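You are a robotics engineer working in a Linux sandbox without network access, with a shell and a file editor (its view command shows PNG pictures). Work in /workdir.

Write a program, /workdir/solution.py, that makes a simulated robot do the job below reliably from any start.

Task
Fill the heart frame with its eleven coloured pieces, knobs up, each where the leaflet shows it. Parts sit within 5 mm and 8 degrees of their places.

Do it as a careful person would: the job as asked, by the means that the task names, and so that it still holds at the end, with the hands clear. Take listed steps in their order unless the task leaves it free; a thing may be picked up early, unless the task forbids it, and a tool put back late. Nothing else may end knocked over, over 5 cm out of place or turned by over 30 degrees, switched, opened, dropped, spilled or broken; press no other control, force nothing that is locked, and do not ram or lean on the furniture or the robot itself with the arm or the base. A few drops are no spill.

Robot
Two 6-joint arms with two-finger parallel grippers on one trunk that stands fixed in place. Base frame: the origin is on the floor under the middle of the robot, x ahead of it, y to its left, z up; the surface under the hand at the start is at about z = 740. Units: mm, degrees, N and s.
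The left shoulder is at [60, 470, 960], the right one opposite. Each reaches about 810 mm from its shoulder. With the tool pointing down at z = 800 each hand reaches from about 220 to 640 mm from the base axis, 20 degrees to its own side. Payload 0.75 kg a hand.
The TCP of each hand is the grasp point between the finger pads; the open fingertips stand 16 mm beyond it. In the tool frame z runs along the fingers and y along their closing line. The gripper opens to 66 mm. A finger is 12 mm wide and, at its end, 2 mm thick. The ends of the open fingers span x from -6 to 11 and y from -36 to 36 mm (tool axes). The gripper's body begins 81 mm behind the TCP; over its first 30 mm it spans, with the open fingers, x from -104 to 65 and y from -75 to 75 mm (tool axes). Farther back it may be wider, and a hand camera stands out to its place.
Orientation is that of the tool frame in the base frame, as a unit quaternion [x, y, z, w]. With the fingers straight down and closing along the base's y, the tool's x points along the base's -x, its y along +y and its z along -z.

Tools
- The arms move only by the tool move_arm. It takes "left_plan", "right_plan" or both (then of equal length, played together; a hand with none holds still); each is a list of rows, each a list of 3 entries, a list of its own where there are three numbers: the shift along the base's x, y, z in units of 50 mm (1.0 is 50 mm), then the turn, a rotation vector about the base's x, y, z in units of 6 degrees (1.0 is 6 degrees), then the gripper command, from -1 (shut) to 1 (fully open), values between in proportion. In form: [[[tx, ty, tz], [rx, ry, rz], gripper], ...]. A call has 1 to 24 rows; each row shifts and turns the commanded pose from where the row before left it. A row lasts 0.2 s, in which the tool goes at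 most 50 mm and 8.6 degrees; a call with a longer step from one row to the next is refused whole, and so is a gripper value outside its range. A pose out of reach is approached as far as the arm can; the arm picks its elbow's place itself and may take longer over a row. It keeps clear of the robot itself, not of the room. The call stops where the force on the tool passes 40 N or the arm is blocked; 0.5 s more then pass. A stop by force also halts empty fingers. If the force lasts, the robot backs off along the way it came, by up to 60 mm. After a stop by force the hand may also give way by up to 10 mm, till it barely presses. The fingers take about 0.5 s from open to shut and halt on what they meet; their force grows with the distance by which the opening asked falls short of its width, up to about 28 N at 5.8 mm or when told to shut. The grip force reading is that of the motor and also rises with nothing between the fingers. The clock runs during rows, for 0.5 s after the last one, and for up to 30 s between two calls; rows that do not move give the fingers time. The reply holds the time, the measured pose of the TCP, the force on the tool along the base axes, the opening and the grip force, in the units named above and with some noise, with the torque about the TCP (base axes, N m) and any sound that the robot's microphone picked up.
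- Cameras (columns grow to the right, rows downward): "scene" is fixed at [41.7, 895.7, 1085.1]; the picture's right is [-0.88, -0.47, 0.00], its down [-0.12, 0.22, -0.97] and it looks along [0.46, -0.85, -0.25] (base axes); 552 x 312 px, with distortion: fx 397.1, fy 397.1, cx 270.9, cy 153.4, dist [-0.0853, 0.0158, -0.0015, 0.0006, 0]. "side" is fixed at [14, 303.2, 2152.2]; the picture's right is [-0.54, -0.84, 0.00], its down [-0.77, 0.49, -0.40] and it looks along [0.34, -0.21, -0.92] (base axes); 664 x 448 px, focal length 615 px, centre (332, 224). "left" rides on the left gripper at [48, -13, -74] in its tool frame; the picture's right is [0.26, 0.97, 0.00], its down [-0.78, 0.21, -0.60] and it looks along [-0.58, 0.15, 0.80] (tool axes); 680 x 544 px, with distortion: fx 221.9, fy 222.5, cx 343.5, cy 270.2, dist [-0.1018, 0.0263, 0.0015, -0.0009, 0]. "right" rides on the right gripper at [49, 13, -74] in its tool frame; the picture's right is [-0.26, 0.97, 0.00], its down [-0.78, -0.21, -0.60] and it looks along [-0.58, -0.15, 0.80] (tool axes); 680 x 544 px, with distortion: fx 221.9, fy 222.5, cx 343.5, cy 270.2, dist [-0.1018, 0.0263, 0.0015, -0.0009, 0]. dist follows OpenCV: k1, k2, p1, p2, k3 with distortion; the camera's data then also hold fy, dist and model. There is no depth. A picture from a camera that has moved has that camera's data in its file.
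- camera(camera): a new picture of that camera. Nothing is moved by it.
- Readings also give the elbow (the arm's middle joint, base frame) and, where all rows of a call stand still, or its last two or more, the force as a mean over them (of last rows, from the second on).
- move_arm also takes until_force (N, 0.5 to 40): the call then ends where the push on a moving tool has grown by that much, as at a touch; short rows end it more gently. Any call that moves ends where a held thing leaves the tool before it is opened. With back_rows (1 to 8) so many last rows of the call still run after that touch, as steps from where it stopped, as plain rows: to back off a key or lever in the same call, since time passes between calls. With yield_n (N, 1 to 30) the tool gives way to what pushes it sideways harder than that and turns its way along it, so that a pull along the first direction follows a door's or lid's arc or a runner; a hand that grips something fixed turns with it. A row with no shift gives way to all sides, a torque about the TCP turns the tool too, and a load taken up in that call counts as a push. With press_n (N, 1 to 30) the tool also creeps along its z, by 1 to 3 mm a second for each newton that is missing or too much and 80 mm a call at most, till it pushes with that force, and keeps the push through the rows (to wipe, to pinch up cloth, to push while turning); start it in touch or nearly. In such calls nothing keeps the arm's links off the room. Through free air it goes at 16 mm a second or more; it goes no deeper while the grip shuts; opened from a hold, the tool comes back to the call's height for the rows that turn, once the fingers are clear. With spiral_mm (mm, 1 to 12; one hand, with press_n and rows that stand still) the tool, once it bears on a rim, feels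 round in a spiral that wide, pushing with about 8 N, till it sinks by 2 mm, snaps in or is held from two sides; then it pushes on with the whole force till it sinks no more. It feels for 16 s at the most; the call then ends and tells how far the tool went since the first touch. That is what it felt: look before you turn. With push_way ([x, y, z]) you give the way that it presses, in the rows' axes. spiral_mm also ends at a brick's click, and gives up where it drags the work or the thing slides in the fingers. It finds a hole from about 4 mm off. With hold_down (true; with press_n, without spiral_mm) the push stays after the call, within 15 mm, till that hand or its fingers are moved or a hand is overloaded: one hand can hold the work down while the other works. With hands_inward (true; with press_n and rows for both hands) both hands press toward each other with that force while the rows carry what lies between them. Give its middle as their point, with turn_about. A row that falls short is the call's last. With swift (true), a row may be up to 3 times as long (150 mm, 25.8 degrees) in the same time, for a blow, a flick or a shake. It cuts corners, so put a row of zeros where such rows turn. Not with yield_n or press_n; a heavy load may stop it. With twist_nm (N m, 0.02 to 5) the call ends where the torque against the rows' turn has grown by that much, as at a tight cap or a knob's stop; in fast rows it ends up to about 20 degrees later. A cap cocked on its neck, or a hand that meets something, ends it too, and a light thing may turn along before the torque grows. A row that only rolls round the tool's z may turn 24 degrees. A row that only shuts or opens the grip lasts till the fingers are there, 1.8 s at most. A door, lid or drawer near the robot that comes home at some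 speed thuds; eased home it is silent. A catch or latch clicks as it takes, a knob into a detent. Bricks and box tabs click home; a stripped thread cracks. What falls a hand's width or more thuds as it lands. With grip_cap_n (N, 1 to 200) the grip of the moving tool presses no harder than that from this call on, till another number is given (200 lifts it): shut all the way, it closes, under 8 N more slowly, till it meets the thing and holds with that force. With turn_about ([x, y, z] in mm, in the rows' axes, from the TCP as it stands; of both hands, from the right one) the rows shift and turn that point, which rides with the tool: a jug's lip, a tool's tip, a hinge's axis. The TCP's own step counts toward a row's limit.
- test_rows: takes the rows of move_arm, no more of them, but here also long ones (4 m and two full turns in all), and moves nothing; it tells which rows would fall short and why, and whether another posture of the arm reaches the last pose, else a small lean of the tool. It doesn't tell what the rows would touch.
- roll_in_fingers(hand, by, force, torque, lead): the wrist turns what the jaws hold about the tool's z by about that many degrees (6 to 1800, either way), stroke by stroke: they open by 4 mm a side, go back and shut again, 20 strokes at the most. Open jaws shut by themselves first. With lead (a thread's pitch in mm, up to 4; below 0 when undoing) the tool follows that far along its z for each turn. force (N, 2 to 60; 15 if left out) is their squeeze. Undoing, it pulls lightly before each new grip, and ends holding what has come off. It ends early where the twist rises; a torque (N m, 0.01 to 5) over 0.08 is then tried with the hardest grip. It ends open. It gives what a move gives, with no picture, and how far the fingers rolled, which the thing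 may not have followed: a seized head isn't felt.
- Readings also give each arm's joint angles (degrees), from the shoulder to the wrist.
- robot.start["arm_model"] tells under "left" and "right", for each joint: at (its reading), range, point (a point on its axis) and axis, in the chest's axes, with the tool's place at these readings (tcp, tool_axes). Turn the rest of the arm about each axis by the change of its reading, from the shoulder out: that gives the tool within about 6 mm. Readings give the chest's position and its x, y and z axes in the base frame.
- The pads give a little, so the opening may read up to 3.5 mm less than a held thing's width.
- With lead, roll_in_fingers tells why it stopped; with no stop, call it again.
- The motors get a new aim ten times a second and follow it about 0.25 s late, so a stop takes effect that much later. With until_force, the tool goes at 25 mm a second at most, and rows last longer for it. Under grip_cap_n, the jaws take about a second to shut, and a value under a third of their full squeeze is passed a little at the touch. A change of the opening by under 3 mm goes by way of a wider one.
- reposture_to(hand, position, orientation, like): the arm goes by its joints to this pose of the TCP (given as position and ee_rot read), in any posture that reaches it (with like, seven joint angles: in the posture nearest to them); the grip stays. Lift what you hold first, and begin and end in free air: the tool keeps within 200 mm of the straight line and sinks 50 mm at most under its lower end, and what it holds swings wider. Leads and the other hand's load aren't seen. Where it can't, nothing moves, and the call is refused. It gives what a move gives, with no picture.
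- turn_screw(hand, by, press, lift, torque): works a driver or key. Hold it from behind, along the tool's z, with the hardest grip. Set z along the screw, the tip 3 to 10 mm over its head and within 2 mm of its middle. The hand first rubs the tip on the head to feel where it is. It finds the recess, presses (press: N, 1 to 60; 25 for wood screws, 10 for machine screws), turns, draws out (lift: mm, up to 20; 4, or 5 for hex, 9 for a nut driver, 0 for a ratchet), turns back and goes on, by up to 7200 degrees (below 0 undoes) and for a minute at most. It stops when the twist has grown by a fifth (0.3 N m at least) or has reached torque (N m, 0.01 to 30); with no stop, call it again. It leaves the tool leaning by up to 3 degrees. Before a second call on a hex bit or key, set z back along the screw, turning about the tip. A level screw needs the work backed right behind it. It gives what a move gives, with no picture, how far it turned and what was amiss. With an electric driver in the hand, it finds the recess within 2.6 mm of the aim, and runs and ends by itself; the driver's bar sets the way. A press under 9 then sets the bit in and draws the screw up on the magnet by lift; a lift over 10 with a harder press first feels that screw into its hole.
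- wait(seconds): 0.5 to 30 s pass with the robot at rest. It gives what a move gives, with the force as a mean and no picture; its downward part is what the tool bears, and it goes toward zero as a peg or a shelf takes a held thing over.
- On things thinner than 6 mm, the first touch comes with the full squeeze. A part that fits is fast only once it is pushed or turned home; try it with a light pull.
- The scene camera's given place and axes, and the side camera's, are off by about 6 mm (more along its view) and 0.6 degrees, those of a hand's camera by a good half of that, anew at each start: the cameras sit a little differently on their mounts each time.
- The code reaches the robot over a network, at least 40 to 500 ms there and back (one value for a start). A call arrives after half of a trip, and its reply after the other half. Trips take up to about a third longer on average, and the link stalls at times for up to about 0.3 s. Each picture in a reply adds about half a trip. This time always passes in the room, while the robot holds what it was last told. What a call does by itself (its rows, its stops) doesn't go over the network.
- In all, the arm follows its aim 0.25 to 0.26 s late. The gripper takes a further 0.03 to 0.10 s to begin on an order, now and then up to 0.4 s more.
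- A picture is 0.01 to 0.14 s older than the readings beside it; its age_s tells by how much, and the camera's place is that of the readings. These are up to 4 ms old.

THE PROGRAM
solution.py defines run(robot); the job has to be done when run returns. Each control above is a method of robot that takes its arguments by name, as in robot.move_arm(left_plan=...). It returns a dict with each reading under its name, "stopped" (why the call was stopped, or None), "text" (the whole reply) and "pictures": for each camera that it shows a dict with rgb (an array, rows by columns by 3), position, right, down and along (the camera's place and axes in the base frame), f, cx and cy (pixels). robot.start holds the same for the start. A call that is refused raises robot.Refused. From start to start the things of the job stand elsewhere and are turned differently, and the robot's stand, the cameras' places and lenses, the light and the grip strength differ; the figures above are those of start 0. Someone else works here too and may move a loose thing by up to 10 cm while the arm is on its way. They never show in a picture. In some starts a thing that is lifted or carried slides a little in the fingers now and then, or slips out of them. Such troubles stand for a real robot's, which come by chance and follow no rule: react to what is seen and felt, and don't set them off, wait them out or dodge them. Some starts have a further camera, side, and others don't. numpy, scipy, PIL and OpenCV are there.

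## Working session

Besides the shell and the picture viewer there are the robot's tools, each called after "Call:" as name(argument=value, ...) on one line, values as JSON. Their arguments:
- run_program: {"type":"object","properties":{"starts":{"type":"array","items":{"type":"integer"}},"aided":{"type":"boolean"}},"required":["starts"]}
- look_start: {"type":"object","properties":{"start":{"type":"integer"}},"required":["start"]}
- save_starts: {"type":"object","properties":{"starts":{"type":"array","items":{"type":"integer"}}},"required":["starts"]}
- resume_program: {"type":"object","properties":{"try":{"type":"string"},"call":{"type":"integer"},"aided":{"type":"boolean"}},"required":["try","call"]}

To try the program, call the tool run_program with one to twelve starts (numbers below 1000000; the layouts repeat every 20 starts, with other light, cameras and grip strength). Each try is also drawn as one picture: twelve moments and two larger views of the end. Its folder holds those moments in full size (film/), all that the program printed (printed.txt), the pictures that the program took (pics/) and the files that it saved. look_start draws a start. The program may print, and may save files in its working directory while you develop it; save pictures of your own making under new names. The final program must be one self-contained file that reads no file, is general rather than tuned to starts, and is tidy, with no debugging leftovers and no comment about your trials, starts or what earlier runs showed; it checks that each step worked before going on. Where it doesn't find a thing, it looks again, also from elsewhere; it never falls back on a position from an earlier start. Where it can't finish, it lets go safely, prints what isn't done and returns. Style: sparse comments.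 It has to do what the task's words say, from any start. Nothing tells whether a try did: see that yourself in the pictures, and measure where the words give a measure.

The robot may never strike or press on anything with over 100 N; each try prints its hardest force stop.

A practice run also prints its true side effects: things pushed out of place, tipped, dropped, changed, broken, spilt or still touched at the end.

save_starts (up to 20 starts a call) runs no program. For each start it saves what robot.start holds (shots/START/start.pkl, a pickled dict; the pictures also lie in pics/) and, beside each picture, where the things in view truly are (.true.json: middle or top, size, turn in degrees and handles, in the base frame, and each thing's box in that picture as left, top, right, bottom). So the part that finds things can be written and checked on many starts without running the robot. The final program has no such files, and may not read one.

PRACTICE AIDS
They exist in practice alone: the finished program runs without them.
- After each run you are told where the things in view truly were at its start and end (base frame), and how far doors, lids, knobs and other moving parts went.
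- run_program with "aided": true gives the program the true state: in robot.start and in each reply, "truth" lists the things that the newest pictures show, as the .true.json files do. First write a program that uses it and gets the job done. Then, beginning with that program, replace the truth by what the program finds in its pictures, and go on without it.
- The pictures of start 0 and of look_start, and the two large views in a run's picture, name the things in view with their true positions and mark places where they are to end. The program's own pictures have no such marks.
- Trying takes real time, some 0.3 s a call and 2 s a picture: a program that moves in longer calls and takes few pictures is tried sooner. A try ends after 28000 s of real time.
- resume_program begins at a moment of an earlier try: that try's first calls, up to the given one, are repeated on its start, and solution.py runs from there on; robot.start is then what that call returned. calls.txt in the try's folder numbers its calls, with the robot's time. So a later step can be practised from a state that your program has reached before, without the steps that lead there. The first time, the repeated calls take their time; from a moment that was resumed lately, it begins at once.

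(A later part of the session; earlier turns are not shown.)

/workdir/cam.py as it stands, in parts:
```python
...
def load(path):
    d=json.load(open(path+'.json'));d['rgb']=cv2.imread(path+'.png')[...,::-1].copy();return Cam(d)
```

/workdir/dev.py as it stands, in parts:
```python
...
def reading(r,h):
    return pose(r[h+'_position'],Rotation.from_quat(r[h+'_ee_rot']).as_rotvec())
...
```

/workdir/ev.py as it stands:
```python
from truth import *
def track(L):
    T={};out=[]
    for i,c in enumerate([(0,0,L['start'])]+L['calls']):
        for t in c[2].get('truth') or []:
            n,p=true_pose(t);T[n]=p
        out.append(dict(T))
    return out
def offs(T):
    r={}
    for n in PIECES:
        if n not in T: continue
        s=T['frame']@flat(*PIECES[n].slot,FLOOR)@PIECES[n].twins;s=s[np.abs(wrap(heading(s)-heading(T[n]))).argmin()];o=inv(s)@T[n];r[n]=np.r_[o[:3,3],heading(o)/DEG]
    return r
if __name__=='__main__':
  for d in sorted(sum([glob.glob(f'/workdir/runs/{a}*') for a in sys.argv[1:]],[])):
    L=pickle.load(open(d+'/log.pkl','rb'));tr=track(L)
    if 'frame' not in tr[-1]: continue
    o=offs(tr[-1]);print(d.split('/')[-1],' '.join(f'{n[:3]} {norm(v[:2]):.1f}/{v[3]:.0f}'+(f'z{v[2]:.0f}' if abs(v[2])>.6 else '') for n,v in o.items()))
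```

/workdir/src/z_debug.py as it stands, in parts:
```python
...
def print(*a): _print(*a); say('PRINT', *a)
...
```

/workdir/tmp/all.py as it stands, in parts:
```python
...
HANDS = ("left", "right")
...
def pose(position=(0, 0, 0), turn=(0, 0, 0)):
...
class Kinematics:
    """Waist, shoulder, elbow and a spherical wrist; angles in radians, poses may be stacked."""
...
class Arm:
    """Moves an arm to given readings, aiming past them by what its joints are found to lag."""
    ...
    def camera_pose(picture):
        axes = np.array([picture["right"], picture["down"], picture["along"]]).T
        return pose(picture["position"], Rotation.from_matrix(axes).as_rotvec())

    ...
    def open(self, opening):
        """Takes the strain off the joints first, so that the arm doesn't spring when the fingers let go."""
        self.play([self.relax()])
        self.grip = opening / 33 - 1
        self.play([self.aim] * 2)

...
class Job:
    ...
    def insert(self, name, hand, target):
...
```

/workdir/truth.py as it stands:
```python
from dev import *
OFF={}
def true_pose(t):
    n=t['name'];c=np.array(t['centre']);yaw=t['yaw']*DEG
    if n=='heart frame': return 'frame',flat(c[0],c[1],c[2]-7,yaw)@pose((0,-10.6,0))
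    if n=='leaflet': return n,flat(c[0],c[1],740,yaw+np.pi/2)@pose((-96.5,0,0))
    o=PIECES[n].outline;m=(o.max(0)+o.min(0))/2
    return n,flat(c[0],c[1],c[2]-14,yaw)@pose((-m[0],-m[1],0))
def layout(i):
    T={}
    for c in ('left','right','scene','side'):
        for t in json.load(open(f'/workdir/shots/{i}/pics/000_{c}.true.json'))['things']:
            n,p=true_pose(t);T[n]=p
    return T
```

Call:
run_program(starts=[100,101,102,103,104,105,106,107,108,109,110,111], aided=true)

```text
start 100: the program ran to its end; ended at 655 s after 469 calls; force stops 0; side effects: none; picture: runs/014_start100/film.png
truly, at the start (base frame, mm): heart frame middle [413.0, 13.0, 747.0], turned -94.0 degrees; red square middle [665.0, -305.0, 754.0], turned 166.0 degrees; yellow triangle middle [328.0, 198.0, 754.0], turned -15.0 degrees; blue rhomboid middle [522.0, 451.0, 754.0], turned 150.0 degrees; white triangle middle [458.0, -205.0, 754.0], turned 127.0 degrees; green triangle middle [570.0, 203.0, 754.0], turned -107.0 degrees; purple triangle middle [551.0, -240.0, 754.0], turned -110.0 degrees; orange quadrant middle [602.0, 329.0, 754.0], turned 0.0 degrees; teal wedge middle [324.0, 341.0, 754.0], turned -73.0 degrees; pink wedge middle [609.0, -456.0, 754.0], turned 93.0 degrees; black quadrant middle [440.0, 210.0, 754.0], turned -94.0 degrees; brown quadrant middle [352.0, -268.0, 754.0], turned -111.0 degrees
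truly, at the end (base frame, mm): heart frame middle [413.0, 13.0, 747.0], turned -94.0 degrees; red square middle [362.0, 17.0, 760.0], turned 176.0 degrees; yellow triangle middle [379.0, -26.0, 760.0], turned -94.0 degrees; blue rhomboid middle [420.0, -9.0, 760.0], turned 86.0 degrees; white triangle middle [463.0, 9.0, 760.0], turned -94.0 degrees; green triangle middle [384.0, 56.0, 760.0], turned -94.0 degrees; purple triangle middle [424.0, 53.0, 760.0], turned -94.0 degrees; orange quadrant middle [438.0, -60.0, 760.0], turned -94.0 degrees; teal wedge middle [468.0, -54.0, 760.0], turned -94.0 degrees; pink wedge middle [471.0, -11.0, 760.0], turned -94.0 degrees; black quadrant middle [475.0, 51.0, 760.0], turned -94.0 degrees; brown quadrant middle [447.0, 80.0, 760.0], turned -94.0 degrees
teal wedge: it slipped out
   !! 395 stopped in row 2 (right hand): the held thing left the tool; the commanded pose is now the measured one
recovering: the right arm was stopped (stopped in row 2 (right hand): the held thing left the tool; the commanded pose is now the measured one)
All eleven pieces are in place.

start 101: the program ran to its end; ended at 586 s after 349 calls; force stops 0; side effects: none; picture: runs/014_start101/film.png
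truly, at the start (base frame, mm): heart frame middle [405.0, 42.0, 747.0], turned -171.0 degrees; red square middle [525.0, -362.0, 754.0], turned 85.0 degrees; yellow triangle middle [311.0, 279.0, 754.0], turned 24.0 degrees; blue rhomboid middle [334.0, 418.0, 754.0], turned -110.0 degrees; white triangle middle [341.0, -328.0, 754.0], turned 154.0 degrees; green triangle middle [534.0, 264.0, 754.0], turned -75.0 degrees; purple triangle middle [461.0, -152.0, 754.0], turned -5.0 degrees; orange quadrant middle [690.0, 379.0, 754.0], turned 47.0 degrees; teal wedge middle [536.0, 435.0, 754.0], turned 168.0 degrees; pink wedge middle [530.0, -227.0, 754.0], turned 80.0 degrees; black quadrant middle [427.0, 290.0, 754.0], turned -99.0 degrees; brown quadrant middle [296.0, -189.0, 754.0], turned -159.0 degrees; leaflet middle [717.0, 78.0, 873.0], turned -99.0 degrees
truly, at the end (base frame, mm): heart frame middle [405.0, 42.0, 747.0], turned -171.0 degrees; red square middle [397.0, 94.0, 760.0], turned 99.0 degrees; yellow triangle middle [360.0, 68.0, 760.0], turned -171.0 degrees; blue rhomboid middle [387.0, 32.0, 760.0], turned -171.0 degrees; white triangle middle [412.0, -5.0, 760.0], turned -171.0 degrees; green triangle middle [440.0, 80.0, 760.0], turned -171.0 degrees; purple triangle middle [447.0, 41.0, 760.0], turned -171.0 degrees; orange quadrant middle [340.0, 1.0, 760.0], turned -171.0 degrees; teal wedge middle [354.0, -27.0, 760.0], turned -171.0 degrees; pink wedge middle [396.0, -19.0, 760.0], turned -171.0 degrees; black quadrant middle [455.0, -10.0, 760.0], turned -170.0 degrees; brown quadrant middle [480.0, 24.0, 760.0], turned -170.0 degrees
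black quadrant: it isn't where it was
All eleven pieces are in place.

start 102: the program ran to its end; ended at 615 s after 409 calls; force stops 0; side effects: none; picture: runs/014_start102/film.png
truly, at the start (base frame, mm): heart frame middle [460.0, -38.0, 747.0], turned -94.0 degrees; red square middle [605.0, -452.0, 754.0], turned 133.0 degrees; yellow triangle middle [397.0, 174.0, 754.0], turned -13.0 degrees; blue rhomboid middle [348.0, 398.0, 754.0], turned -170.0 degrees; white triangle middle [346.0, -475.0, 754.0], turned 105.0 degrees; green triangle middle [567.0, 173.0, 754.0], turned -102.0 degrees; purple triangle middle [573.0, -301.0, 754.0], turned 171.0 degrees; orange quadrant middle [306.0, 265.0, 754.0], turned 163.0 degrees; teal wedge middle [434.0, 300.0, 754.0], turned 91.0 degrees; pink wedge middle [538.0, -215.0, 754.0], turned -73.0 degrees; black quadrant middle [526.0, 365.0, 754.0], turned 60.0 degrees; brown quadrant middle [375.0, -235.0, 754.0], turned 103.0 degrees
truly, at the end (base frame, mm): heart frame middle [460.0, -38.0, 747.0], turned -94.0 degrees; red square middle [408.0, -34.0, 760.0], turned 176.0 degrees; yellow triangle middle [426.0, -76.0, 760.0], turned -94.0 degrees; blue rhomboid middle [468.0, -58.0, 760.0], turned 86.0 degrees; white triangle middle [510.0, -42.0, 760.0], turned -94.0 degrees; green triangle middle [433.0, 5.0, 760.0], turned -94.0 degrees; purple triangle middle [473.0, 3.0, 760.0], turned -94.0 degrees; orange quadrant middle [484.0, -109.0, 760.0], turned -94.0 degrees; teal wedge middle [516.0, -104.0, 760.0], turned -94.0 degrees; pink wedge middle [519.0, -62.0, 760.0], turned -93.0 degrees; black quadrant middle [523.0, -1.0, 760.0], turned -94.0 degrees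; brown quadrant middle [495.0, 30.0, 760.0], turned -94.0 degrees
All eleven pieces are in place.

start 103: the program ran to its end; ended at 722 s after 430 calls; force stops 0; side effects: none; picture: runs/014_start103/film.png
truly, at the start (base frame, mm): heart frame middle [478.0, -43.0, 747.0], turned -95.0 degrees; red square middle [614.0, -387.0, 754.0], turned -131.0 degrees; yellow triangle middle [354.0, 155.0, 754.0], turned -2.0 degrees; blue rhomboid middle [489.0, 299.0, 754.0], turned 29.0 degrees; white triangle middle [479.0, -457.0, 754.0], turned 20.0 degrees; green triangle middle [580.0, 151.0, 754.0], turned -85.0 degrees; purple triangle middle [488.0, -279.0, 754.0], turned -133.0 degrees; orange quadrant middle [682.0, 235.0, 754.0], turned -5.0 degrees; teal wedge middle [350.0, 299.0, 754.0], turned -67.0 degrees; pink wedge middle [586.0, -292.0, 754.0], turned 91.0 degrees; black quadrant middle [480.0, 181.0, 754.0], turned -110.0 degrees; brown quadrant middle [361.0, -241.0, 754.0], turned -21.0 degrees; leaflet middle [764.0, -96.0, 873.0], turned -92.0 degrees
truly, at the end (base frame, mm): heart frame middle [478.0, -43.0, 747.0], turned -95.0 degrees; red square middle [427.0, -39.0, 760.0], turned -94.0 degrees; yellow triangle middle [444.0, -81.0, 760.0], turned -94.0 degrees; blue rhomboid middle [486.0, -63.0, 760.0], turned 86.0 degrees; white triangle middle [527.0, -48.0, 760.0], turned -94.0 degrees; green triangle middle [449.0, 0.0, 760.0], turned -94.0 degrees; purple triangle middle [489.0, -3.0, 760.0], turned -95.0 degrees; orange quadrant middle [503.0, -116.0, 760.0], turned -95.0 degrees; teal wedge middle [534.0, -109.0, 760.0], turned -94.0 degrees; pink wedge middle [535.0, -69.0, 760.0],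 turned -94.0 degrees; black quadrant middle [541.0, -7.0, 760.0], turned -95.0 degrees; brown quadrant middle [514.0, 25.0, 760.0], turned -95.0 degrees
All eleven pieces are in place.

start 104: the program ran to its end; ended at 590 s after 409 calls; force stops 0; side effects: none; picture: runs/014_start104/film.png
truly, at the start (base frame, mm): heart frame middle [442.0, 37.0, 747.0], turned -92.0 degrees; red square middle [578.0, -204.0, 754.0], turned 98.0 degrees; yellow triangle middle [359.0, 280.0, 754.0], turned -24.0 degrees; blue rhomboid middle [408.0, 397.0, 754.0], turned -10.0 degrees; white triangle middle [472.0, -283.0, 754.0], turned -126.0 degrees; green triangle middle [611.0, 175.0, 754.0], turned -116.0 degrees; purple triangle middle [434.0, -176.0, 754.0], turned 89.0 degrees; orange quadrant middle [595.0, 353.0, 754.0], turned 90.0 degrees; teal wedge middle [453.0, 532.0, 754.0], turned 156.0 degrees; pink wedge middle [643.0, -351.0, 754.0], turned 179.0 degrees; black quadrant middle [498.0, 255.0, 754.0], turned -84.0 degrees; brown quadrant middle [354.0, -157.0, 754.0], turned -24.0 degrees
truly, at the end (base frame, mm): heart frame middle [442.0, 37.0, 747.0], turned -92.0 degrees; red square middle [390.0, 38.0, 760.0], turned 88.0 degrees; yellow triangle middle [409.0, -3.0, 760.0], turned -92.0 degrees; blue rhomboid middle [450.0, 17.0, 760.0], turned -92.0 degrees; white triangle middle [492.0, 37.0, 760.0], turned -92.0 degrees; green triangle middle [412.0, 77.0, 760.0], turned -92.0 degrees; purple triangle middle [452.0, 78.0, 760.0], turned -92.0 degrees; orange quadrant middle [469.0, -34.0, 760.0], turned -92.0 degrees; teal wedge middle [500.0, -27.0, 760.0], turned -92.0 degrees; pink wedge middle [501.0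, 15.0, 760.0], turned -91.0 degrees; black quadrant middle [503.0, 76.0, 760.0], turned -92.0 degrees; brown quadrant middle [473.0, 106.0, 760.0], turned -92.0 degrees
orange quadrant: it isn't where it was
All eleven pieces are in place.

start 105: the program ran to its end; ended at 696 s after 479 calls; force stops 0; side effects: none; picture: runs/014_start105/film.png
truly, at the start (base frame, mm): heart frame middle [412.0, 7.0, 747.0], turned -87.0 degrees; red square middle [541.0, -307.0, 754.0], turned -153.0 degrees; yellow triangle middle [306.0, 209.0, 754.0], turned 23.0 degrees; blue rhomboid middle [444.0, 453.0, 754.0], turned -70.0 degrees; white triangle middle [401.0, -366.0, 754.0], turned 39.0 degrees; green triangle middle [536.0, 213.0, 754.0], turned -50.0 degrees; purple triangle middle [409.0, -224.0, 754.0], turned 85.0 degrees; orange quadrant middle [574.0, 383.0, 754.0], turned 7.0 degrees; teal wedge middle [364.0, 323.0, 754.0], turned -30.0 degrees; pink wedge middle [563.0, -181.0, 754.0], turned -46.0 degrees; black quadrant middle [422.0, 225.0, 754.0], turned -103.0 degrees; brown quadrant middle [315.0, -232.0, 754.0], turned -42.0 degrees; leaflet middle [736.0, 10.0, 873.0], turned -85.0 degrees
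truly, at the end (base frame, mm): heart frame middle [412.0, 7.0, 747.0], turned -87.0 degrees; red square middle [360.0, 4.0, 760.0], turned -177.0 degrees; yellow triangle middle [383.0, -35.0, 760.0], turned -87.0 degrees; blue rhomboid middle [422.0, -12.0, 760.0], turned -87.0 degrees; white triangle middle [461.0, 8.0, 760.0], turned -87.0 degrees; green triangle middle [378.0, 46.0, 760.0], turned -87.0 degrees; purple triangle middle [419.0, 49.0, 760.0], turned -87.0 degrees; orange quadrant middle [446.0, -62.0, 760.0], turned -87.0 degrees; teal wedge middle [475.0, -52.0, 760.0], turned -86.0 degrees; pink wedge middle [473.0, -9.0, 760.0], turned -86.0 degrees; black quadrant middle [469.0, 52.0, 760.0], turned -86.0 degrees; brown quadrant middle [438.0, 80.0, 760.0], turned -87.0 degrees
purple triangle: it isn't where it was
   !! 293 stopped in row 12 (left hand): the held thing left the tool; the commanded pose is now the measured one
orange quadrant: the left arm was stopped (stopped in row 12 (left hand): the held thing left the tool; the commanded pose is now the measured one)
All eleven pieces are in place.

start 106: the program ran to its end; ended at 581 s after 405 calls; force stops 0; side effects: none; picture: runs/014_start106/film.png
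truly, at the start (base frame, mm): heart frame middle [370.0, -33.0, 747.0], turned -91.0 degrees; red square middle [494.0, -466.0, 754.0], turned 77.0 degrees; yellow triangle middle [294.0, 134.0, 754.0], turned -3.0 degrees; blue rhomboid middle [427.0, 344.0, 754.0], turned 71.0 degrees; white triangle middle [428.0, -202.0, 754.0], turned 171.0 degrees; green triangle middle [485.0, 198.0, 754.0], turned -90.0 degrees; purple triangle middle [412.0, -310.0, 754.0], turned -176.0 degrees; orange quadrant middle [580.0, 316.0, 754.0], turned 150.0 degrees; teal wedge middle [339.0, 317.0, 754.0], turned 38.0 degrees; pink wedge middle [582.0, -291.0, 754.0], turned -41.0 degrees; black quadrant middle [388.0, 158.0, 754.0], turned -85.0 degrees; brown quadrant middle [283.0, -262.0, 754.0], turned -70.0 degrees; leaflet middle [674.0, 34.0, 873.0], turned -87.0 degrees
truly, at the end (base frame, mm): heart frame middle [370.0, -33.0, 747.0], turned -91.0 degrees; red square middle [318.0, -31.0, 760.0], turned 89.0 degrees; yellow triangle middle [338.0, -73.0, 760.0], turned -91.0 degrees; blue rhomboid middle [378.0, -54.0, 760.0], turned 88.0 degrees; white triangle middle [420.0, -33.0, 760.0], turned -91.0 degrees; green triangle middle [339.0, 9.0, 760.0], turned -92.0 degrees; purple triangle middle [379.0, 7.0, 760.0], turned -92.0 degrees; orange quadrant middle [398.0, -104.0, 760.0], turned -92.0 degrees; teal wedge middle [428.0, -97.0, 760.0], turned -91.0 degrees; pink wedge middle [430.0, -54.0, 760.0], turned -91.0 degrees; black quadrant middle [431.0, 7.0, 760.0], turned -91.0 degrees; brown quadrant middle [400.0, 36.0, 760.0], turned -91.0 degrees
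All eleven pieces are in place.

start 107: the program ran to its end; ended at 1914 s after 1289 calls; force stops 0; side effects: none; picture: runs/014_start107/film.png
truly, at the start (base frame, mm): heart frame middle [445.0, 45.0, 747.0], turned -92.0 degrees; red square middle [498.0, -302.0, 754.0], turned 72.0 degrees; yellow triangle middle [373.0, 241.0, 754.0], turned -6.0 degrees; blue rhomboid middle [529.0, 472.0, 754.0], turned -10.0 degrees; white triangle middle [602.0, -251.0, 754.0], turned -106.0 degrees; green triangle middle [571.0, 258.0, 754.0], turned -64.0 degrees; purple triangle middle [404.0, -175.0, 754.0], turned 102.0 degrees; orange quadrant middle [679.0, 334.0, 754.0], turned 157.0 degrees; teal wedge middle [377.0, 418.0, 754.0], turned -75.0 degrees; pink wedge middle [525.0, -138.0, 754.0], turned 64.0 degrees; black quadrant middle [478.0, 226.0, 754.0], turned 0.0 degrees; brown quadrant middle [373.0, -311.0, 754.0], turned 62.0 degrees
truly, at the end (base frame, mm): heart frame middle [445.0, 45.0, 747.0], turned -92.0 degrees; red square middle [393.0, 47.0, 760.0], turned 88.0 degrees; yellow triangle middle [412.0, 5.0, 760.0], turned -91.0 degrees; blue rhomboid middle [455.0, 23.0, 760.0], turned -93.0 degrees; white triangle middle [496.0, 40.0, 760.0], turned -93.0 degrees; green triangle middle [414.0, 86.0, 760.0], turned -92.0 degrees; purple triangle middle [456.0, 84.0, 760.0], turned -92.0 degrees; orange quadrant middle [473.0, -27.0, 760.0], turned -93.0 degrees; teal wedge middle [502.0, -20.0, 760.0], turned -93.0 degrees; pink wedge middle [505.0, 20.0, 760.0], turned -93.0 degrees; black quadrant middle [506.0, 82.0, 760.0], turned -94.0 degrees; brown quadrant middle [477.0, 112.0, 760.0], turned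 -91.0 degrees
green triangle: it doesn't go in
yellow triangle: it doesn't go in
   !! 533 stopped in row 1 (left hand): the held thing left the tool; the commanded pose is now the measured one
purple triangle: the left arm was stopped (stopped in row 1 (left hand): the held thing left the tool; the commanded pose is now the measured one)
brown quadrant: it is out of reach
brown quadrant: it is out of reach
brown quadrant: it is out of reach
brown quadrant: it is out of reach
brown quadrant: it is out of reach
brown quadrant: it is out of reach
brown quadrant: it is out of reach
brown quadrant: it is out of reach
teal wedge: the left arm was stopped (out of reach)
pink wedge: the left arm was stopped (out of reach)
All eleven pieces are in place.

start 108: the program ran to its end; ended at 768 s after 406 calls; force stops 0; side effects: none; picture: runs/014_start108/film.png
truly, at the start (base frame, mm): heart frame middle [447.0, 9.0, 747.0], turned 96.0 degrees; red square middle [444.0, -408.0, 754.0], turned 39.0 degrees; yellow triangle middle [309.0, 230.0, 754.0], turned 11.0 degrees; blue rhomboid middle [404.0, 322.0, 754.0], turned 0.0 degrees; white triangle middle [426.0, -197.0, 754.0], turned 83.0 degrees; green triangle middle [541.0, 262.0, 754.0], turned -151.0 degrees; purple triangle middle [553.0, -341.0, 754.0], turned -81.0 degrees; orange quadrant middle [520.0, 401.0, 754.0], turned 95.0 degrees; teal wedge middle [394.0, 464.0, 754.0], turned 142.0 degrees; pink wedge middle [499.0, -191.0, 754.0], turned 16.0 degrees; black quadrant middle [435.0, 209.0, 754.0], turned -115.0 degrees; brown quadrant middle [302.0, -253.0, 754.0], turned -26.0 degrees; leaflet middle [750.0, 69.0, 873.0], turned -97.0 degrees
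truly, at the end (base frame, mm): heart frame middle [447.0, 9.0, 747.0], turned 96.0 degrees; red square middle [499.0, 15.0, 760.0], turned 6.0 degrees; yellow triangle middle [475.0, 53.0, 760.0], turned 96.0 degrees; blue rhomboid middle [437.0, 28.0, 760.0], turned -84.0 degrees; white triangle middle [399.0, 3.0, 760.0], turned 96.0 degrees; green triangle middle [483.0, -27.0, 760.0], turned 96.0 degrees; purple triangle middle [443.0, -32.0, 760.0], turned 96.0 degrees; orange quadrant middle [410.0, 77.0, 760.0], turned 94.0 degrees; teal wedge middle [383.0, 66.0, 760.0], turned 94.0 degrees; pink wedge middle [387.0, 21.0, 760.0], turned 95.0 degrees; black quadrant middle [393.0, -38.0, 760.0], turned 95.0 degrees; brown quadrant middle [425.0, -63.0, 760.0], turned 96.0 degrees
   !! 122 stopped in row 15 (right hand): the held thing left the tool; the commanded pose is now the measured one
purple triangle: the right arm was stopped (stopped in row 15 (right hand): the held thing left the tool; the commanded pose is now the measured one)
brown quadrant: it slipped out
   !! 222 stopped in row 1 (right hand): the held thing left the tool; the commanded pose is now the measured one
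recovering: the right arm was stopped (stopped in row 1 (right hand): the held thing left the tool; the commanded pose is now the measured one)
All eleven pieces are in place.

start 109: the program ran to its end; ended at 557 s after 372 calls; force stops 0; side effects: none; picture: runs/014_start109/film.png
truly, at the start (base frame, mm): heart frame middle [457.0, -41.0, 747.0], turned -98.0 degrees; red square middle [633.0, -391.0, 754.0], turned -108.0 degrees; yellow triangle middle [325.0, 164.0, 754.0], turned 23.0 degrees; blue rhomboid middle [382.0, 394.0, 754.0], turned -6.0 degrees; white triangle middle [444.0, -429.0, 754.0], turned -128.0 degrees; green triangle middle [543.0, 170.0, 754.0], turned 160.0 degrees; purple triangle middle [477.0, -296.0, 754.0], turned -171.0 degrees; orange quadrant middle [680.0, 310.0, 754.0], turned 177.0 degrees; teal wedge middle [335.0, 286.0, 754.0], turned -49.0 degrees; pink wedge middle [294.0, -370.0, 754.0], turned 4.0 degrees; black quadrant middle [429.0, 160.0, 754.0], turned -106.0 degrees; brown quadrant middle [377.0, -264.0, 754.0], turned -5.0 degrees; leaflet middle [711.0, -22.0, 873.0], turned -89.0 degrees
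truly, at the end (base frame, mm): heart frame middle [457.0, -41.0, 747.0], turned -98.0 degrees; red square middle [405.0, -33.0, 760.0], turned -99.0 degrees; yellow triangle middle [419.0, -77.0, 760.0], turned -98.0 degrees; blue rhomboid middle [462.0, -62.0, 760.0], turned -98.0 degrees; white triangle middle [506.0, -49.0, 760.0], turned -99.0 degrees; green triangle middle [431.0, 4.0, 760.0], turned -99.0 degrees; purple triangle middle [471.0, -1.0, 760.0], turned -99.0 degrees; orange quadrant middle [476.0, -115.0, 760.0], turned -99.0 degrees; teal wedge middle [506.0, -111.0, 760.0], turned -99.0 degrees; pink wedge middle [513.0, -70.0, 760.0], turned -99.0 degrees; black quadrant middle [520.0, -9.0, 760.0], turned -99.0 degrees; brown quadrant middle [497.0, 25.0, 760.0], turned -99.0 degrees
All eleven pieces are in place.

start 110: the program ran to its end; ended at 707 s after 498 calls; force stops 0; side effects: none; picture: runs/014_start110/film.png
truly, at the start (base frame, mm): heart frame middle [514.0, -98.0, 747.0], turned -97.0 degrees; red square middle [662.0, -480.0, 754.0], turned 115.0 degrees; yellow triangle middle [379.0, 126.0, 754.0], turned -141.0 degrees; blue rhomboid middle [384.0, 362.0, 754.0], turned 172.0 degrees; white triangle middle [547.0, -549.0, 754.0], turned 136.0 degrees; green triangle middle [630.0, 115.0, 754.0], turned 28.0 degrees; purple triangle middle [475.0, -300.0, 754.0], turned 108.0 degrees; orange quadrant middle [647.0, 302.0, 754.0], turned 154.0 degrees; teal wedge middle [504.0, 268.0, 754.0], turned -110.0 degrees; pink wedge middle [568.0, -311.0, 754.0], turned 1.0 degrees; black quadrant middle [480.0, 140.0, 754.0], turned -82.0 degrees; brown quadrant middle [370.0, -312.0,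 754.0], turned -45.0 degrees
truly, at the end (base frame, mm): heart frame middle [514.0, -98.0, 747.0], turned -97.0 degrees; red square middle [462.0, -92.0, 760.0], turned 83.0 degrees; yellow triangle middle [478.0, -135.0, 760.0], turned -97.0 degrees; blue rhomboid middle [521.0, -119.0, 760.0], turned 83.0 degrees; white triangle middle [563.0, -105.0, 760.0], turned -97.0 degrees; green triangle middle [488.0, -55.0, 760.0], turned -97.0 degrees; purple triangle middle [528.0, -58.0, 760.0], turned -97.0 degrees; orange quadrant middle [535.0, -171.0, 760.0], turned -97.0 degrees; teal wedge middle [567.0, -166.0, 760.0], turned -97.0 degrees; pink wedge middle [572.0, -126.0, 760.0], turned -97.0 degrees; black quadrant middle [579.0, -65.0, 760.0], turned -97.0 degrees; brown quadrant middle [553.0, -32.0, 760.0], turned -95.0 degrees
All eleven pieces are in place.

start 111: the program ran to its end; ended at 739 s after 410 calls; force stops 0; side effects: none; picture: runs/014_start111/film.png
truly, at the start (base frame, mm): heart frame middle [455.0, -92.0, 747.0], turned 7.0 degrees; red square middle [523.0, -524.0, 754.0], turned -165.0 degrees; yellow triangle middle [332.0, 104.0, 754.0], turned -170.0 degrees; blue rhomboid middle [546.0, 350.0, 754.0], turned 143.0 degrees; white triangle middle [314.0, -457.0, 754.0], turned 99.0 degrees; green triangle middle [517.0, 143.0, 754.0], turned -104.0 degrees; purple triangle middle [413.0, -283.0, 754.0], turned 80.0 degrees; orange quadrant middle [666.0, 204.0, 754.0], turned 168.0 degrees; teal wedge middle [438.0, 246.0, 754.0], turned 167.0 degrees; pink wedge middle [525.0, -372.0, 754.0], turned -118.0 degrees; black quadrant middle [353.0, 194.0, 754.0], turned 95.0 degrees; brown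 quadrant middle [305.0, -303.0, 754.0], turned 157.0 degrees; leaflet middle [730.0, -81.0, 873.0], turned -86.0 degrees
truly, at the end (base frame, mm): heart frame middle [455.0, -92.0, 747.0], turned 7.0 degrees; red square middle [462.0, -144.0, 760.0], turned -173.0 degrees; yellow triangle middle [499.0, -118.0, 760.0], turned 7.0 degrees; blue rhomboid middle [474.0, -81.0, 760.0], turned -173.0 degrees; white triangle middle [449.0, -41.0, 760.0], turned 7.0 degrees; green triangle middle [419.0, -129.0, 760.0], turned 7.0 degrees; purple triangle middle [413.0, -89.0, 760.0], turned 7.0 degrees; orange quadrant middle [521.0, -53.0, 760.0], turned 7.0 degrees; teal wedge middle [510.0, -25.0, 760.0], turned 7.0 degrees; pink wedge middle [470.0, -29.0, 760.0], turned 7.0 degrees; black quadrant middle [407.0, -39.0, 760.0], turned 7.0 degrees; brown quadrant middle [381.0, -71.0, 760.0], turned 8.0 degrees
All eleven pieces are in place.
```

```bash
cd /workdir && export OMP_NUM_THREADS=1 && python3 ev.py 014; head -75 runs/014_start107/debug.txt | cut -c1-230; cat tl.py
```

```text
014_start100 red 0.6/0 gre 0.9/-0 yel 0.3/-0 pur 1.7/-0 blu 1.7/0 whi 0.8/-0 bro 1.5/-0 ora 1.0/-0 bla 1.3/-0 tea 1.6/-0 pin 0.8/-0
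014_start101 red 1.0/0 gre 1.2/0 yel 1.8/0 pur 2.3/0 blu 3.1/0 whi 3.3/0 bro 1.5/1 ora 0.5/0 bla 0.5/1 tea 0.5/0 pin 2.4/0
014_start102 red 0.7/0 gre 1.1/-0 yel 0.8/-0 pur 0.9/-0 blu 1.2/0 whi 0.8/-0 bro 0.3/-0 ora 1.8/-0 bla 0.8/-0 tea 0.9/-0 pin 1.3/1
014_start103 red 0.6/1 gre 1.7/1 yel 0.5/1 pur 2.3/-0 blu 1.3/1 whi 1.8/1 bro 0.9/-0 ora 1.0/-0 bla 0.4/-0 tea 1.8/1 pin 0.6/1
014_start104 red 0.9/-0 gre 2.1/0 yel 0.6/0 pur 1.3/0 blu 1.5/0 whi 1.9/0 bro 1.8/0 ora 1.0/0 bla 0.1/0 tea 0.7/0 pin 0.8/1
014_start105 red 0.5/0 gre 1.0/0 yel 0.6/0 pur 0.8/0 blu 1.4/0 whi 2.4/0 bro 1.6/0 ora 0.6/0 bla 1.1/1 tea 0.7/1 pin 1.6/1
014_start106 red 1.2/0 gre 0.8/-1 yel 0.5/-0 pur 1.7/-1 blu 1.6/-1 whi 1.2/-0 bro 1.7/-0 ora 1.3/-1 bla 0.8/-0 tea 1.7/-0 pin 0.9/-0
014_start107 red 0.5/-0 gre 1.8/0 yel 0.6/1 pur 1.7/0 blu 1.4/-1 whi 3.1/-1 bro 2.2/1 ora 0.9/-1 bla 2.1/-2 tea 1.7/-1 pin 2.6/-1
014_start108 red 0.9/0 gre 1.8/0 yel 1.5/0 pur 1.7/0 blu 2.0/0 whi 2.6/0 bro 1.3/0 ora 1.7/-2 bla 0.9/-1 tea 2.8/-2 pin 2.7/-1
014_start109 red 1.2/-1 gre 1.0/-1 yel 1.6/-0 pur 1.6/-1 blu 2.1/-0 whi 1.5/-1 bro 0.8/-1 ora 1.5/-1 bla 1.7/-1 tea 1.8/-1 pin 0.5/-1
014_start110 red 0.8/-0 gre 1.5/-0 yel 0.2/-0 pur 0.9/-0 blu 0.7/-0 whi 1.6/-0 bro 0.2/2 ora 0.7/-0 bla 1.0/-0 tea 1.2/-0 pin 1.2/-0
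014_start111 red 1.0/0 gre 1.5/0 yel 0.5/0 pur 1.7/0 blu 1.3/0 whi 0.6/0 bro 1.0/1 ora 0.3/0 bla 1.1/0 tea 1.4/0 pin 2.2/0
[18 33s] find red square 18 [ 500.8 -304.1  740.1   71.     0. ]
[18 33s] find green triangle 18 [573.9 255.8 740.1 -66.    0. ]
[18 33s] find yellow triangle 18 [372.4 248.9 740.   -5.9   0. ]
[18 33s] find purple triangle 18 [ 408.6 -173.8  740.   102.6    0. ]
[18 33s] find blue rhomboid 18 [526.9 471.  740.  -10.2   0. ]
[18 33s] find brown quadrant 18 [ 370.8 -314.8  740.    62.2    0. ]
[18 33s] find orange quadrant 18 [671.5 335.2 740.  156.9   0. ]
[18 33s] find teal wedge 18 [377.4 422.8 740.  -75.    0. ]
[18 33s] find pink wedge 18 [ 521.  -129.4  740.    63.5    0. ]
[18 33s] find frame 18 [432.9  43.7 740.  -91.8   0. ]
[18 33s] find leaflet [679.5  65.3 740.5 -13.5   0.8]
[18 33s] find white triangle 18 [ 590.3 -246.5  740.  -106.4    0. ]
[18 33s] find black quadrant 18 [474.7 230.1 740.    0.2   0. ]
[18 33s] PLAN red square right lean 15 final from [ 497.8 -301.3  740.2   72.     0. ]
[20 66s]   see r red85 pur85 whi62 lea64
[22 69s]   see r red85 pur86 whi67 fra83 lea63
[22 69s]   align 0 [-0.2 -1.1 -2.5 -0.1  0.2 -0.2] -> [-0.2 -1.1 -2.5 -0.1  0.2 -0.2]
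[23 72s]   align 0 [-0.2 -0.5 -1.   0.1  0.2 -0.1] -> [-0.2 -0.5 -1.   0.1  0.2 -0.1]
[28 78s]   see r red84 pur85 whi!54 fra73 lea!54 bla90 gre82 blu80 | red off [-342.  -111.1   39.9  -16.7    0.6] held [ 7.9 -0.1 29.9]
[30 82s]   see r fra87 red86 lea94 gre89 | red off [-4.   5.3 42.5  0.3  0.7] held [ 7.8 -0.1 29.8]
[32 85s]   see r fra83 red87 lea94 gre84 | red off [ 0.3 -5.  14.2  0.1  0.6] held [ 7.8 -0.1 29.8]
[36 90s]   align 4 [-2.8 -0.2 -0.2 -0.1  0.6 -0.1] -> [ 2.4  1.5  4.1  0.4 -0.  -0.1]
[37 90s]   see r fra84 red88 lea94 gre85 | red off [-1.6  0.   9.6  0.2  0.3] held [ 7.7 -0.1 29.8]
[41 96s]   align 4 [ 2.3  1.5  4.4  0.2  0.2 -0.2] -> [-1.  -0.5 -0.6 -0.2  0.1  0.1]
[42 96s]   see r fra84 red84 lea94 gre83 | red off [ 0.4 -3.3 14.2 -0.   0.3] held [ 7.7 -0.1 29.8]
[46 102s]   align 4 [-1.  -0.4 -0.1 -0.2  0.2  0. ] -> [-0.8 -1.9 -1.1 -0.3  0.4 -0.2]
[47 102s]   see r fra83 red84 lea95 gre85 | red off [ 1.8 -3.  15.   0.3  0.8] held [ 7.6 -0.1 29.8]
[49 106s]   align 2 [-0.8 -1.8 -1.  -0.5  0.6 -0.3] -> [ 0.1  0.5  0.3 -0.1  0.2  0. ]
[50 107s]   lower 1 OK [-0.7  0.4 -1.4 -0.1  0.2] [-3.6, -5.0, 0.5]
[54 113s]   lower 3 OK [ 2.2 -2.6  0.8 -0.   0.6] [-1.0, -2.2, 7.7]
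[59 119s]   see r fra87 red86 bla91 lea75 gre85 ora85 blu83
[59 119s] DONE red square [ 2.6 -1.6  0.1  0.3  0. ]
[59 119s] PLAN green triangle left lean 0 final from [573.1 260.8 740.2 -63.6   0.1]
[62 130s]   see l gre79 ora88 fra76 lea91 red89 pin82 bro87
[64 132s]   see l gre80 ora88 fra76 yel82 lea94 pin83 pur86 bro86
[65 134s]   align 1 [ 0.8  0.1 -4.3 -0.2 -0.1 -0.4] -> [-1.3  0.4  0.3  0.2  0.3 -0.2]
[70 141s]   align 4 [ 0.2 -1.7  1.7 -0.4 -0.4  0.3] -> [ 0.2 -0.8 -0.2 -0.3 -0.2  0.1]
[75 147s]   see l gre79 ora88 fra69 bla89 yel76 lea93 | gre off [-180.1  142.8   39.5   27.6    1.5] held [ 6.   0.2 29.7]
[77 151s]   see l fra85 gre78 red76 yel78 pin84 whi80 | gre off [ 1.5 -6.6 44.3 -0.3  0.5] held [ 6.2  0.2 29.9]
[79 154s]   see l fra79 gre75 pin84 whi80 | gre off [ 2.8  2.  22.3  0.1  1.1] held [ 6.5  0.2 29.9]
[83 160s]   align 4 [ 1.1  5.1 -8.3  0.2  1.1 -0.1] -> [-1.3  2.  -1.4  0.3  0.3  0. ]
[84 160s]   see l fra78 gre74 pin84 whi78 | gre off [ 3.4  0.1 15.4 -0.1  0.6] held [ 6.6  0.2 29.8]
[87 164s]   align 3 [ 3.1  5.6 -1.4  0.1  0.6  0.1] -> [-0.3  0.3  0.  -0.1 -0.1 -0. ]
[88 164s]   see l fra78 gre76 pin83 whi77 | gre off [ 1.4 -1.5 13.8 -0.   0.3] held [ 6.7  0.1 29.9]
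[89 166s]   align 1 [ 4.6  3.5  0.2 -0.2  0.2  0. ] -> [ 0.1  0.2  0.  -0.2  0.2  0.1]
[90 166s]   see l fra77 gre79 pin84 whi77 | gre off [ 1.1 -1.5 13.7 -0.2  0.6] held [ 6.8  0.1 29.9]
[94 172s]   align 4 [ 4.6  3.3  0.3 -0.4  0.4  0.2] -> [-1.3  1.2 -0.7  0.3  0.   0.2]
[97 177s]   lower 3 BLOCKED [0.4 4.6 3.2 0.3 1. ] [-1.9, 2.1, 5.6]
[100 180s]   see l fra79 gre84 pin85 whi76 | gre off [ 2.6 -1.2 19.2  1.2  3.6] held [ 5.2 -0.  30.1]
[104 186s]   align 4 [ 4.3  4.5 -5.2  2.4 -2.7 -0.7] -> [-1.1  0.4 -1.1  0.1  0.3  0.2]
[105 186s]   see l fra79 gre85 pin84 whi79 | gre off [ 1.  -0.4 15.3  0.4  0.3] held [ 5.4 -0.1 29.7]
[108 190s]   align 3 [ 3.5  2.9 -1.3  0.3 -0.1  0.1] -> [ 0.1  0.  -0.3  0.1  0.2 -0.2]
[109 190s]   see l fra79 gre88 pin83 whi77 | gre off [ 1.6 -1.7 14.3  0.5  0.3] held [ 5.3 -0.1 29.6]
[110 192s]   align 1 [ 4.8  3.4 -0.3  0.3 -0.1  0. ] -> [-0.1 -0.2 -0.6 -0.   0.1  0.1]
[111 192s]   see l fra79 gre87 pin84 whi79 | gre off [ 0.8 -1.2 14.7  0.3  0.4] held [ 5.2  0.  29.5]
[115 198s]   align 4 [ 4.3  2.7 -0.7  0.1 -0.3  0.2] -> [ 0.1  0.1 -0.5  0.  -0.   0.1]
[118 203s]   lower 3 BLOCKED [2.4 5.3 2.6 0.1 1.4] [3.6, -3.2, 11.6]
[121 206s]   see l fra80 gre83 pin84 whi78 | gre off [ 0.9 -2.7 16.9  0.9  3.3] held [ 3.5  0.2 28.5]
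[123 210s]   align 2 [ 4.9  2.7 -2.9  2.3 -2.5 -0.4] -> [ 0.1  0.4 -0.4  0.2 -0.1  0. ]
[124 210s]   see l fra80 gre84 yel57 pin82 whi78 | gre off [ 1.7 -2.4 14.2  0.5  1.2] held [ 3.6  0.2 27.8]
[128 215s]   align 4 [ 4.7  3.8 -0.2  0.8 -0.8 -0.5] -> [-1.3  2.4 -2.1  0.4  0.2  0.5]
[129 215s]   see l fra80 gre85 pin82 whi79 | gre off [ 3.2 -0.7 16.3 -0.6  0.5] held [ 3.8  0.1 27.4]
[133 221s]   align 4 [ 3.   5.3 -2.3  0.5 -0.   0.6] -> [ 0.2 -0.2  1.4  0.2  0.1  0.4]
[134 221s]   see l fra79 gre90 yel!54 pin84 whi80 | gre off [ 0.9 -2.2 12.4 -0.1  0.1] held [ 3.7  0.2 27.4]
[135 223s]   align 1 [4.4 3.  1.6 0.1 0.  0.1] -> [ 0.5 -0.3  0.7 -0.1 -0.   0.2]
[138 228s]   lower 3 BLOCKED [3.4 5.2 5.4 0.2 1.2] [-0.8, 1.9, 11.1]
[141 232s]   see l fra80 gre83 yel!51 pin84 whi79 | gre off [ 1.2 -0.2 17.   1.3  0.6] held [ 3.6  0.1 26.9]
[145 237s]   align 4 [ 4.1  2.7 -3.   0.6 -0.  -1.3] -> [ 0.7  0.3 -0.1 -0.1  0.  -0.2]
[146 237s]   see l fra80 gre87 yel!56 pin84 | gre off [ 1.3 -1.3 14.1 -0.1  0.2] held [ 3.9 -0.1 26.5]
[149 242s]   align 3 [ 5.2  2.7 -0.1 -0.2 -0.1  0.2] -> [-0.6  0.6  0.4 -0.3 -0.1 -0. ]
[150 242s]   see l fra80 gre86 yel!52 pin83 | gre off [ 2.2 -0.1 13.  -0.3  0.4] held [ 3.7  0.  26.7]
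[154 248s]   align 4 [ 4.   3.7  1.  -0.3 -0.3  0.3] -> [ 0.8 -0.7  2.   0.  -0.   0.2]
[155 248s]   see l fra79 gre89 yel!55 pin84 whi82 | gre off [ 0.4 -1.2 11.5 -0.2  0.1] held [ 3.7  0.  26.7]
[159 254s]   align 4 [5.1 1.9 2.5 0.1 0.  0.2] -> [ 0.5 -0.2 -0.4  0.1  0.  -0.1]
[162 259s]   lower 3 BLOCKED [2.8 3.3 6.4 0.1 1. ] [-2.3, 2.7, 9.8]
from ev import *
import re
# tl.py start a b : debug lines with the truth beside them
d=sorted(glob.glob(f'/workdir/runs/*_start{sys.argv[1]}'))[-1];L=pickle.load(open(d+'/log.pkl','rb'));tr=track(L);a,b=map(int,sys.argv[2:4]);cur=None
np.set_printoptions(precision=1)
for l in open(d+'/debug.txt'):
    m=re.match(r'\[(\d+) ',l)
    if not m: continue
    n=int(m[1])
    if 'PLAN' in l: cur=' '.join(l.split()[3:5])
    if a<=n<=b:
        l=l.rstrip()
        if ' see ' in l:
            t=[t for t in L['calls'][n-1][2]['truth'] if t['name']==cur]
            head,_,tail=l.partition('|');l=' '.join(w for w in head.split() if w[:3] in (cur[:3],'fra','see') or w[0]=='[' or '!' in w or len(w)==1)+' |'+tail
            if t: l+=f"  TRUE {offs(tr[n])[cur]} tilt {t[0]['tilt']}"
        print(re.sub(r' +',' ',l))
```

```bash
cd /workdir && cat > tmp/disc.py <<'E'
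import sys;sys.path.insert(0,'/workdir')
from rl import *
for d in sorted(glob.glob('runs/014_*')+glob.glob('runs/010_*')):
    L=pickle.load(open(d+'/log.pkl','rb'));st=L['start'];out=[]
    for h in HANDS:
        a=Arm(type('r',(),{'start':st}),h,Kinematics(st,h));D=[];A=[];b=[]
        for i,c in enumerate(L['calls']):
            if c[0]=='camera' and h in c[2]['pictures'] and L['calls'][i-1][0]=='move_arm':
                r=reading(L['calls'][i-1][2],h);cam=a.camera_pose(c[2]['pictures'][h]);r2=pose(-a.camera_shift)@cam@inv(a.mount)
                D.append((r2-r)[:3,3]);A.append(np.c_[np.eye(3),r[:3,:3]]);b.append((cam-r@a.mount)[:3,3])
        D=np.array(D);x=np.linalg.lstsq(np.vstack(A),np.concatenate(b),rcond=None)[0]
        out.append(f"{h[0]} med {np.median(norm(D,axis=1)):.1f} max {norm(D,axis=1).max():.1f} shift {a.camera_shift.round(1)} base {x[:3].round(1)} tool {x[3:].round(1)}")
    print(d[5:],*out)
L=pickle.load(open('runs/014_start107/log.pkl','rb'))
c=[c for c in L['calls'] if c[0]=='camera'][0];print(c[2].keys(),c[2]['pictures'])
print({k:v for k,v in L['start']['pictures']['left'].items() if k!='rgb'},L['start']['left_position'],L['start']['left_ee_rot'])
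E
python3 tmp/disc.py | cut -c1-420
```

```text
010_start32 l med 0.5 max 1.4 shift [0.9 1.5 0.3] base [1.2 1.2 0.2] tool [0.1 0.1 0. ] r med 0.4 max 1.6 shift [ 1.1 -0.  -0.5] base [ 1.3  0.1 -0.3] tool [ 0.  -0.1  0.1]
010_start33 l med 0.4 max 0.7 shift [-0.1  1.8 -0.1] base [0.  1.6 0.2] tool [0.  0.1 0. ] r med 0.6 max 1.0 shift [ 0.8  0.9 -0.8] base [ 0.9  0.8 -0.2] tool [ 0.  -0.2  0.3]
010_start34 l med 0.5 max 1.8 shift [-1.6 -0.   0.1] base [-1.3 -0.1  0.1] tool [0.  0.1 0. ] r med 0.6 max 2.0 shift [-0.7  0.3 -0.2] base [-0.7  0.7 -0. ] tool [ 0.1 -0.1  0.4]
010_start35 l med 0.5 max 1.4 shift [1.  1.2 0. ] base [ 1.   0.8 -0.1] tool [ 0.1  0.2 -0.1] r med 0.5 max 3.0 shift [ 0.9 -0.  -0.5] base [ 1.  -0.1 -0.1] tool [ 0.  -0.2  0.2]
010_start36 l med 1.0 max 1.5 shift [-0.4 -1.5 -0.6] base [ 0.1 -1.6 -0.1] tool [0.6 0.1 0.3] r med 0.5 max 1.7 shift [-0.7 -1.1 -0.6] base [-0.6 -0.7 -0.4] tool [ 0.1 -0.1 -0. ]
010_start37 l med 0.5 max 1.5 shift [1.3 0.4 0. ] base [1.2 0.3 0.2] tool [0.1 0.1 0.2] r med 0.5 max 1.6 shift [ 0.3 -0.6 -0.4] base [ 0.8 -0.4 -0.3] tool [ 0.1 -0.1  0. ]
010_start38 l med 0.5 max 1.5 shift [1.4 0.3 0.1] base [ 1.3 -0.   0.4] tool [0.1 0.1 0.3] r med 0.6 max 2.5 shift [ 0.4 -0.8 -0.6] base [ 0.7 -0.6 -0.3] tool [ 0.1 -0.2  0. ]
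010_start39 l med 0.7 max 1.7 shift [-1.6  1.3 -0. ] base [-1.1  1.2  0.1] tool [-0.1  0.1 -0.1] r med 0.7 max 1.7 shift [-0.3  1.2 -0.6] base [ 0.1  1.3 -0.3] tool [ 0.1 -0.1  0.2]
014_start100 l med 0.4 max 1.0 shift [-0.3  1.  -0.1] base [-0.2  1.1 -0.1] tool [ 0.   0.1 -0.1] r med 0.4 max 1.1 shift [ 0.6  0.3 -0.3] base [ 0.5  0.7 -0.4] tool [ 0.1 -0.2 -0. ]
014_start101 l med 0.5 max 1.4 shift [1.1 1.  0.2] base [1.  0.6 0.1] tool [0.1 0.2 0.1] r med 0.5 max 1.9 shift [ 0.7 -0.5 -0.5] base [ 0.8 -0.2 -0.3] tool [ 0.1 -0.1  0. ]
014_start102 l med 0.5 max 1.5 shift [1.1 1.3 0.4] base [1.4 1.1 0.1] tool [ 0.   0.1 -0. ] r med 0.4 max 0.9 shift [ 1.1 -0.3 -0.6] base [ 1.3 -0.2 -0.4] tool [ 0.  -0.1  0. ]
014_start103 l med 0.5 max 1.3 shift [ 0.7 -1.1  0. ] base [ 0.8 -1.   0.4] tool [0.2 0.1 0.4] r med 0.8 max 1.7 shift [-0.3 -1.3 -0.3] base [-0.2 -0.8 -0.3] tool [ 0.  -0.2  0. ]
014_start104 l med 0.4 max 1.6 shift [-1.3  1.   0.1] base [-1.3  0.8  0.2] tool [0.  0.1 0.2] r med 0.4 max 1.2 shift [-0.3  1.  -0.2] base [-0.1  1.2 -0.2] tool [ 0.1 -0.1  0.2]
014_start105 l med 0.4 max 1.2 shift [-1.1  0.7  0.1] base [-1.   0.4  0.4] tool [-0.   0.1  0.4] r med 0.3 max 1.2 shift [-0.2  0.7 -0.3] base [-0.2  0.8 -0.2] tool [ 0.  -0.1  0.1]
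014_start106 l med 0.4 max 0.9 shift [1.4 0.1 0. ] base [ 1.5 -0.2  0.2] tool [0.  0.1 0.2] r med 0.3 max 0.9 shift [ 0.6 -0.9 -0.4] base [ 0.6 -0.8 -0.6] tool [ 0.1 -0.1 -0.1]
014_start107 l med 4.8 max 7.7 shift [ 4.4 -0.2 -3.9] base [ 1.4 -0.9  0.3] tool [-2.8  0.9  4.2] r med 0.6 max 1.5 shift [ 0.3 -1.3 -0. ] base [ 0.2 -1.2 -0.5] tool [ 0. -0.  0.]
014_start108 l med 0.6 max 2.1 shift [-0.1  1.3  0.2] base [0.1 1.5 0.4] tool [0.1 0.1 0.3] r med 0.6 max 1.2 shift [ 0.6  0.5 -0.4] base [ 1.   0.8 -0.2] tool [ 0.1 -0.1  0.2]
014_start109 l med 0.5 max 0.7 shift [-0.6 -1.3  0.2] base [-0.7 -1.1  0.2] tool [0.  0.1 0.2] r med 0.3 max 1.0 shift [-0.8 -0.2 -0.4] base [-0.9 -0.1 -0.3] tool [ 0.  -0.1  0.1]
014_start110 l med 0.7 max 1.1 shift [0.1 1.9 0.1] base [-0.   1.3  0.1] tool [0.1 0.2 0. ] r med 0.3 max 1.3 shift [ 0.8  0.7 -0.3] base [ 0.7  0.8 -0.4] tool [ 0.  -0.1  0.1]
014_start111 l med 0.5 max 1.4 shift [ 1.4 -0.1  0.2] base [ 1.2 -0.1  0.3] tool [0.1 0.1 0.3] r med 0.5 max 1.6 shift [ 0.7 -0.8 -0.6] base [ 0.6 -0.6 -0.1] tool [ 0.  -0.1  0.1]
dict_keys(['stopped', 'taken', 'truth', 'pictures']) {'left': {'position': array([ 335. ,  377.8, 1030.2]), 'right': array([-0.25,  0.97, -0.01]), 'down': array([0.78, 0.21, 0.59]), 'along': array([ 0.57,  0.14, -0.81]), 'f': 221.9, 'cx': 343.5, 'cy': 270.2, 'fy': 222.5, 'dist': array([-0.1 ,  0.03,  0.  , -0.  ,  0.  ]), 'model': 'radial', 'age_s': 0.125}}
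{'position': array([ 278.3,  131.3, 1099.6]), 'right': array([-0.25,  0.97,  0.02]), 'down': array([0.78, 0.2 , 0.59]), 'along': array([ 0.57,  0.16, -0.81]), 'f': 221.9, 'cx': 343.5, 'cy': 270.2, 'fy': 222.5, 'dist': array([-0.1 ,  0.03,  0.  , -0.  ,  0.  ]), 'model': 'radial', 'age_s': 0.116} [321.7, 145.4, 1029.2] [0.001, 1.0, 0.007, -0.005]
```

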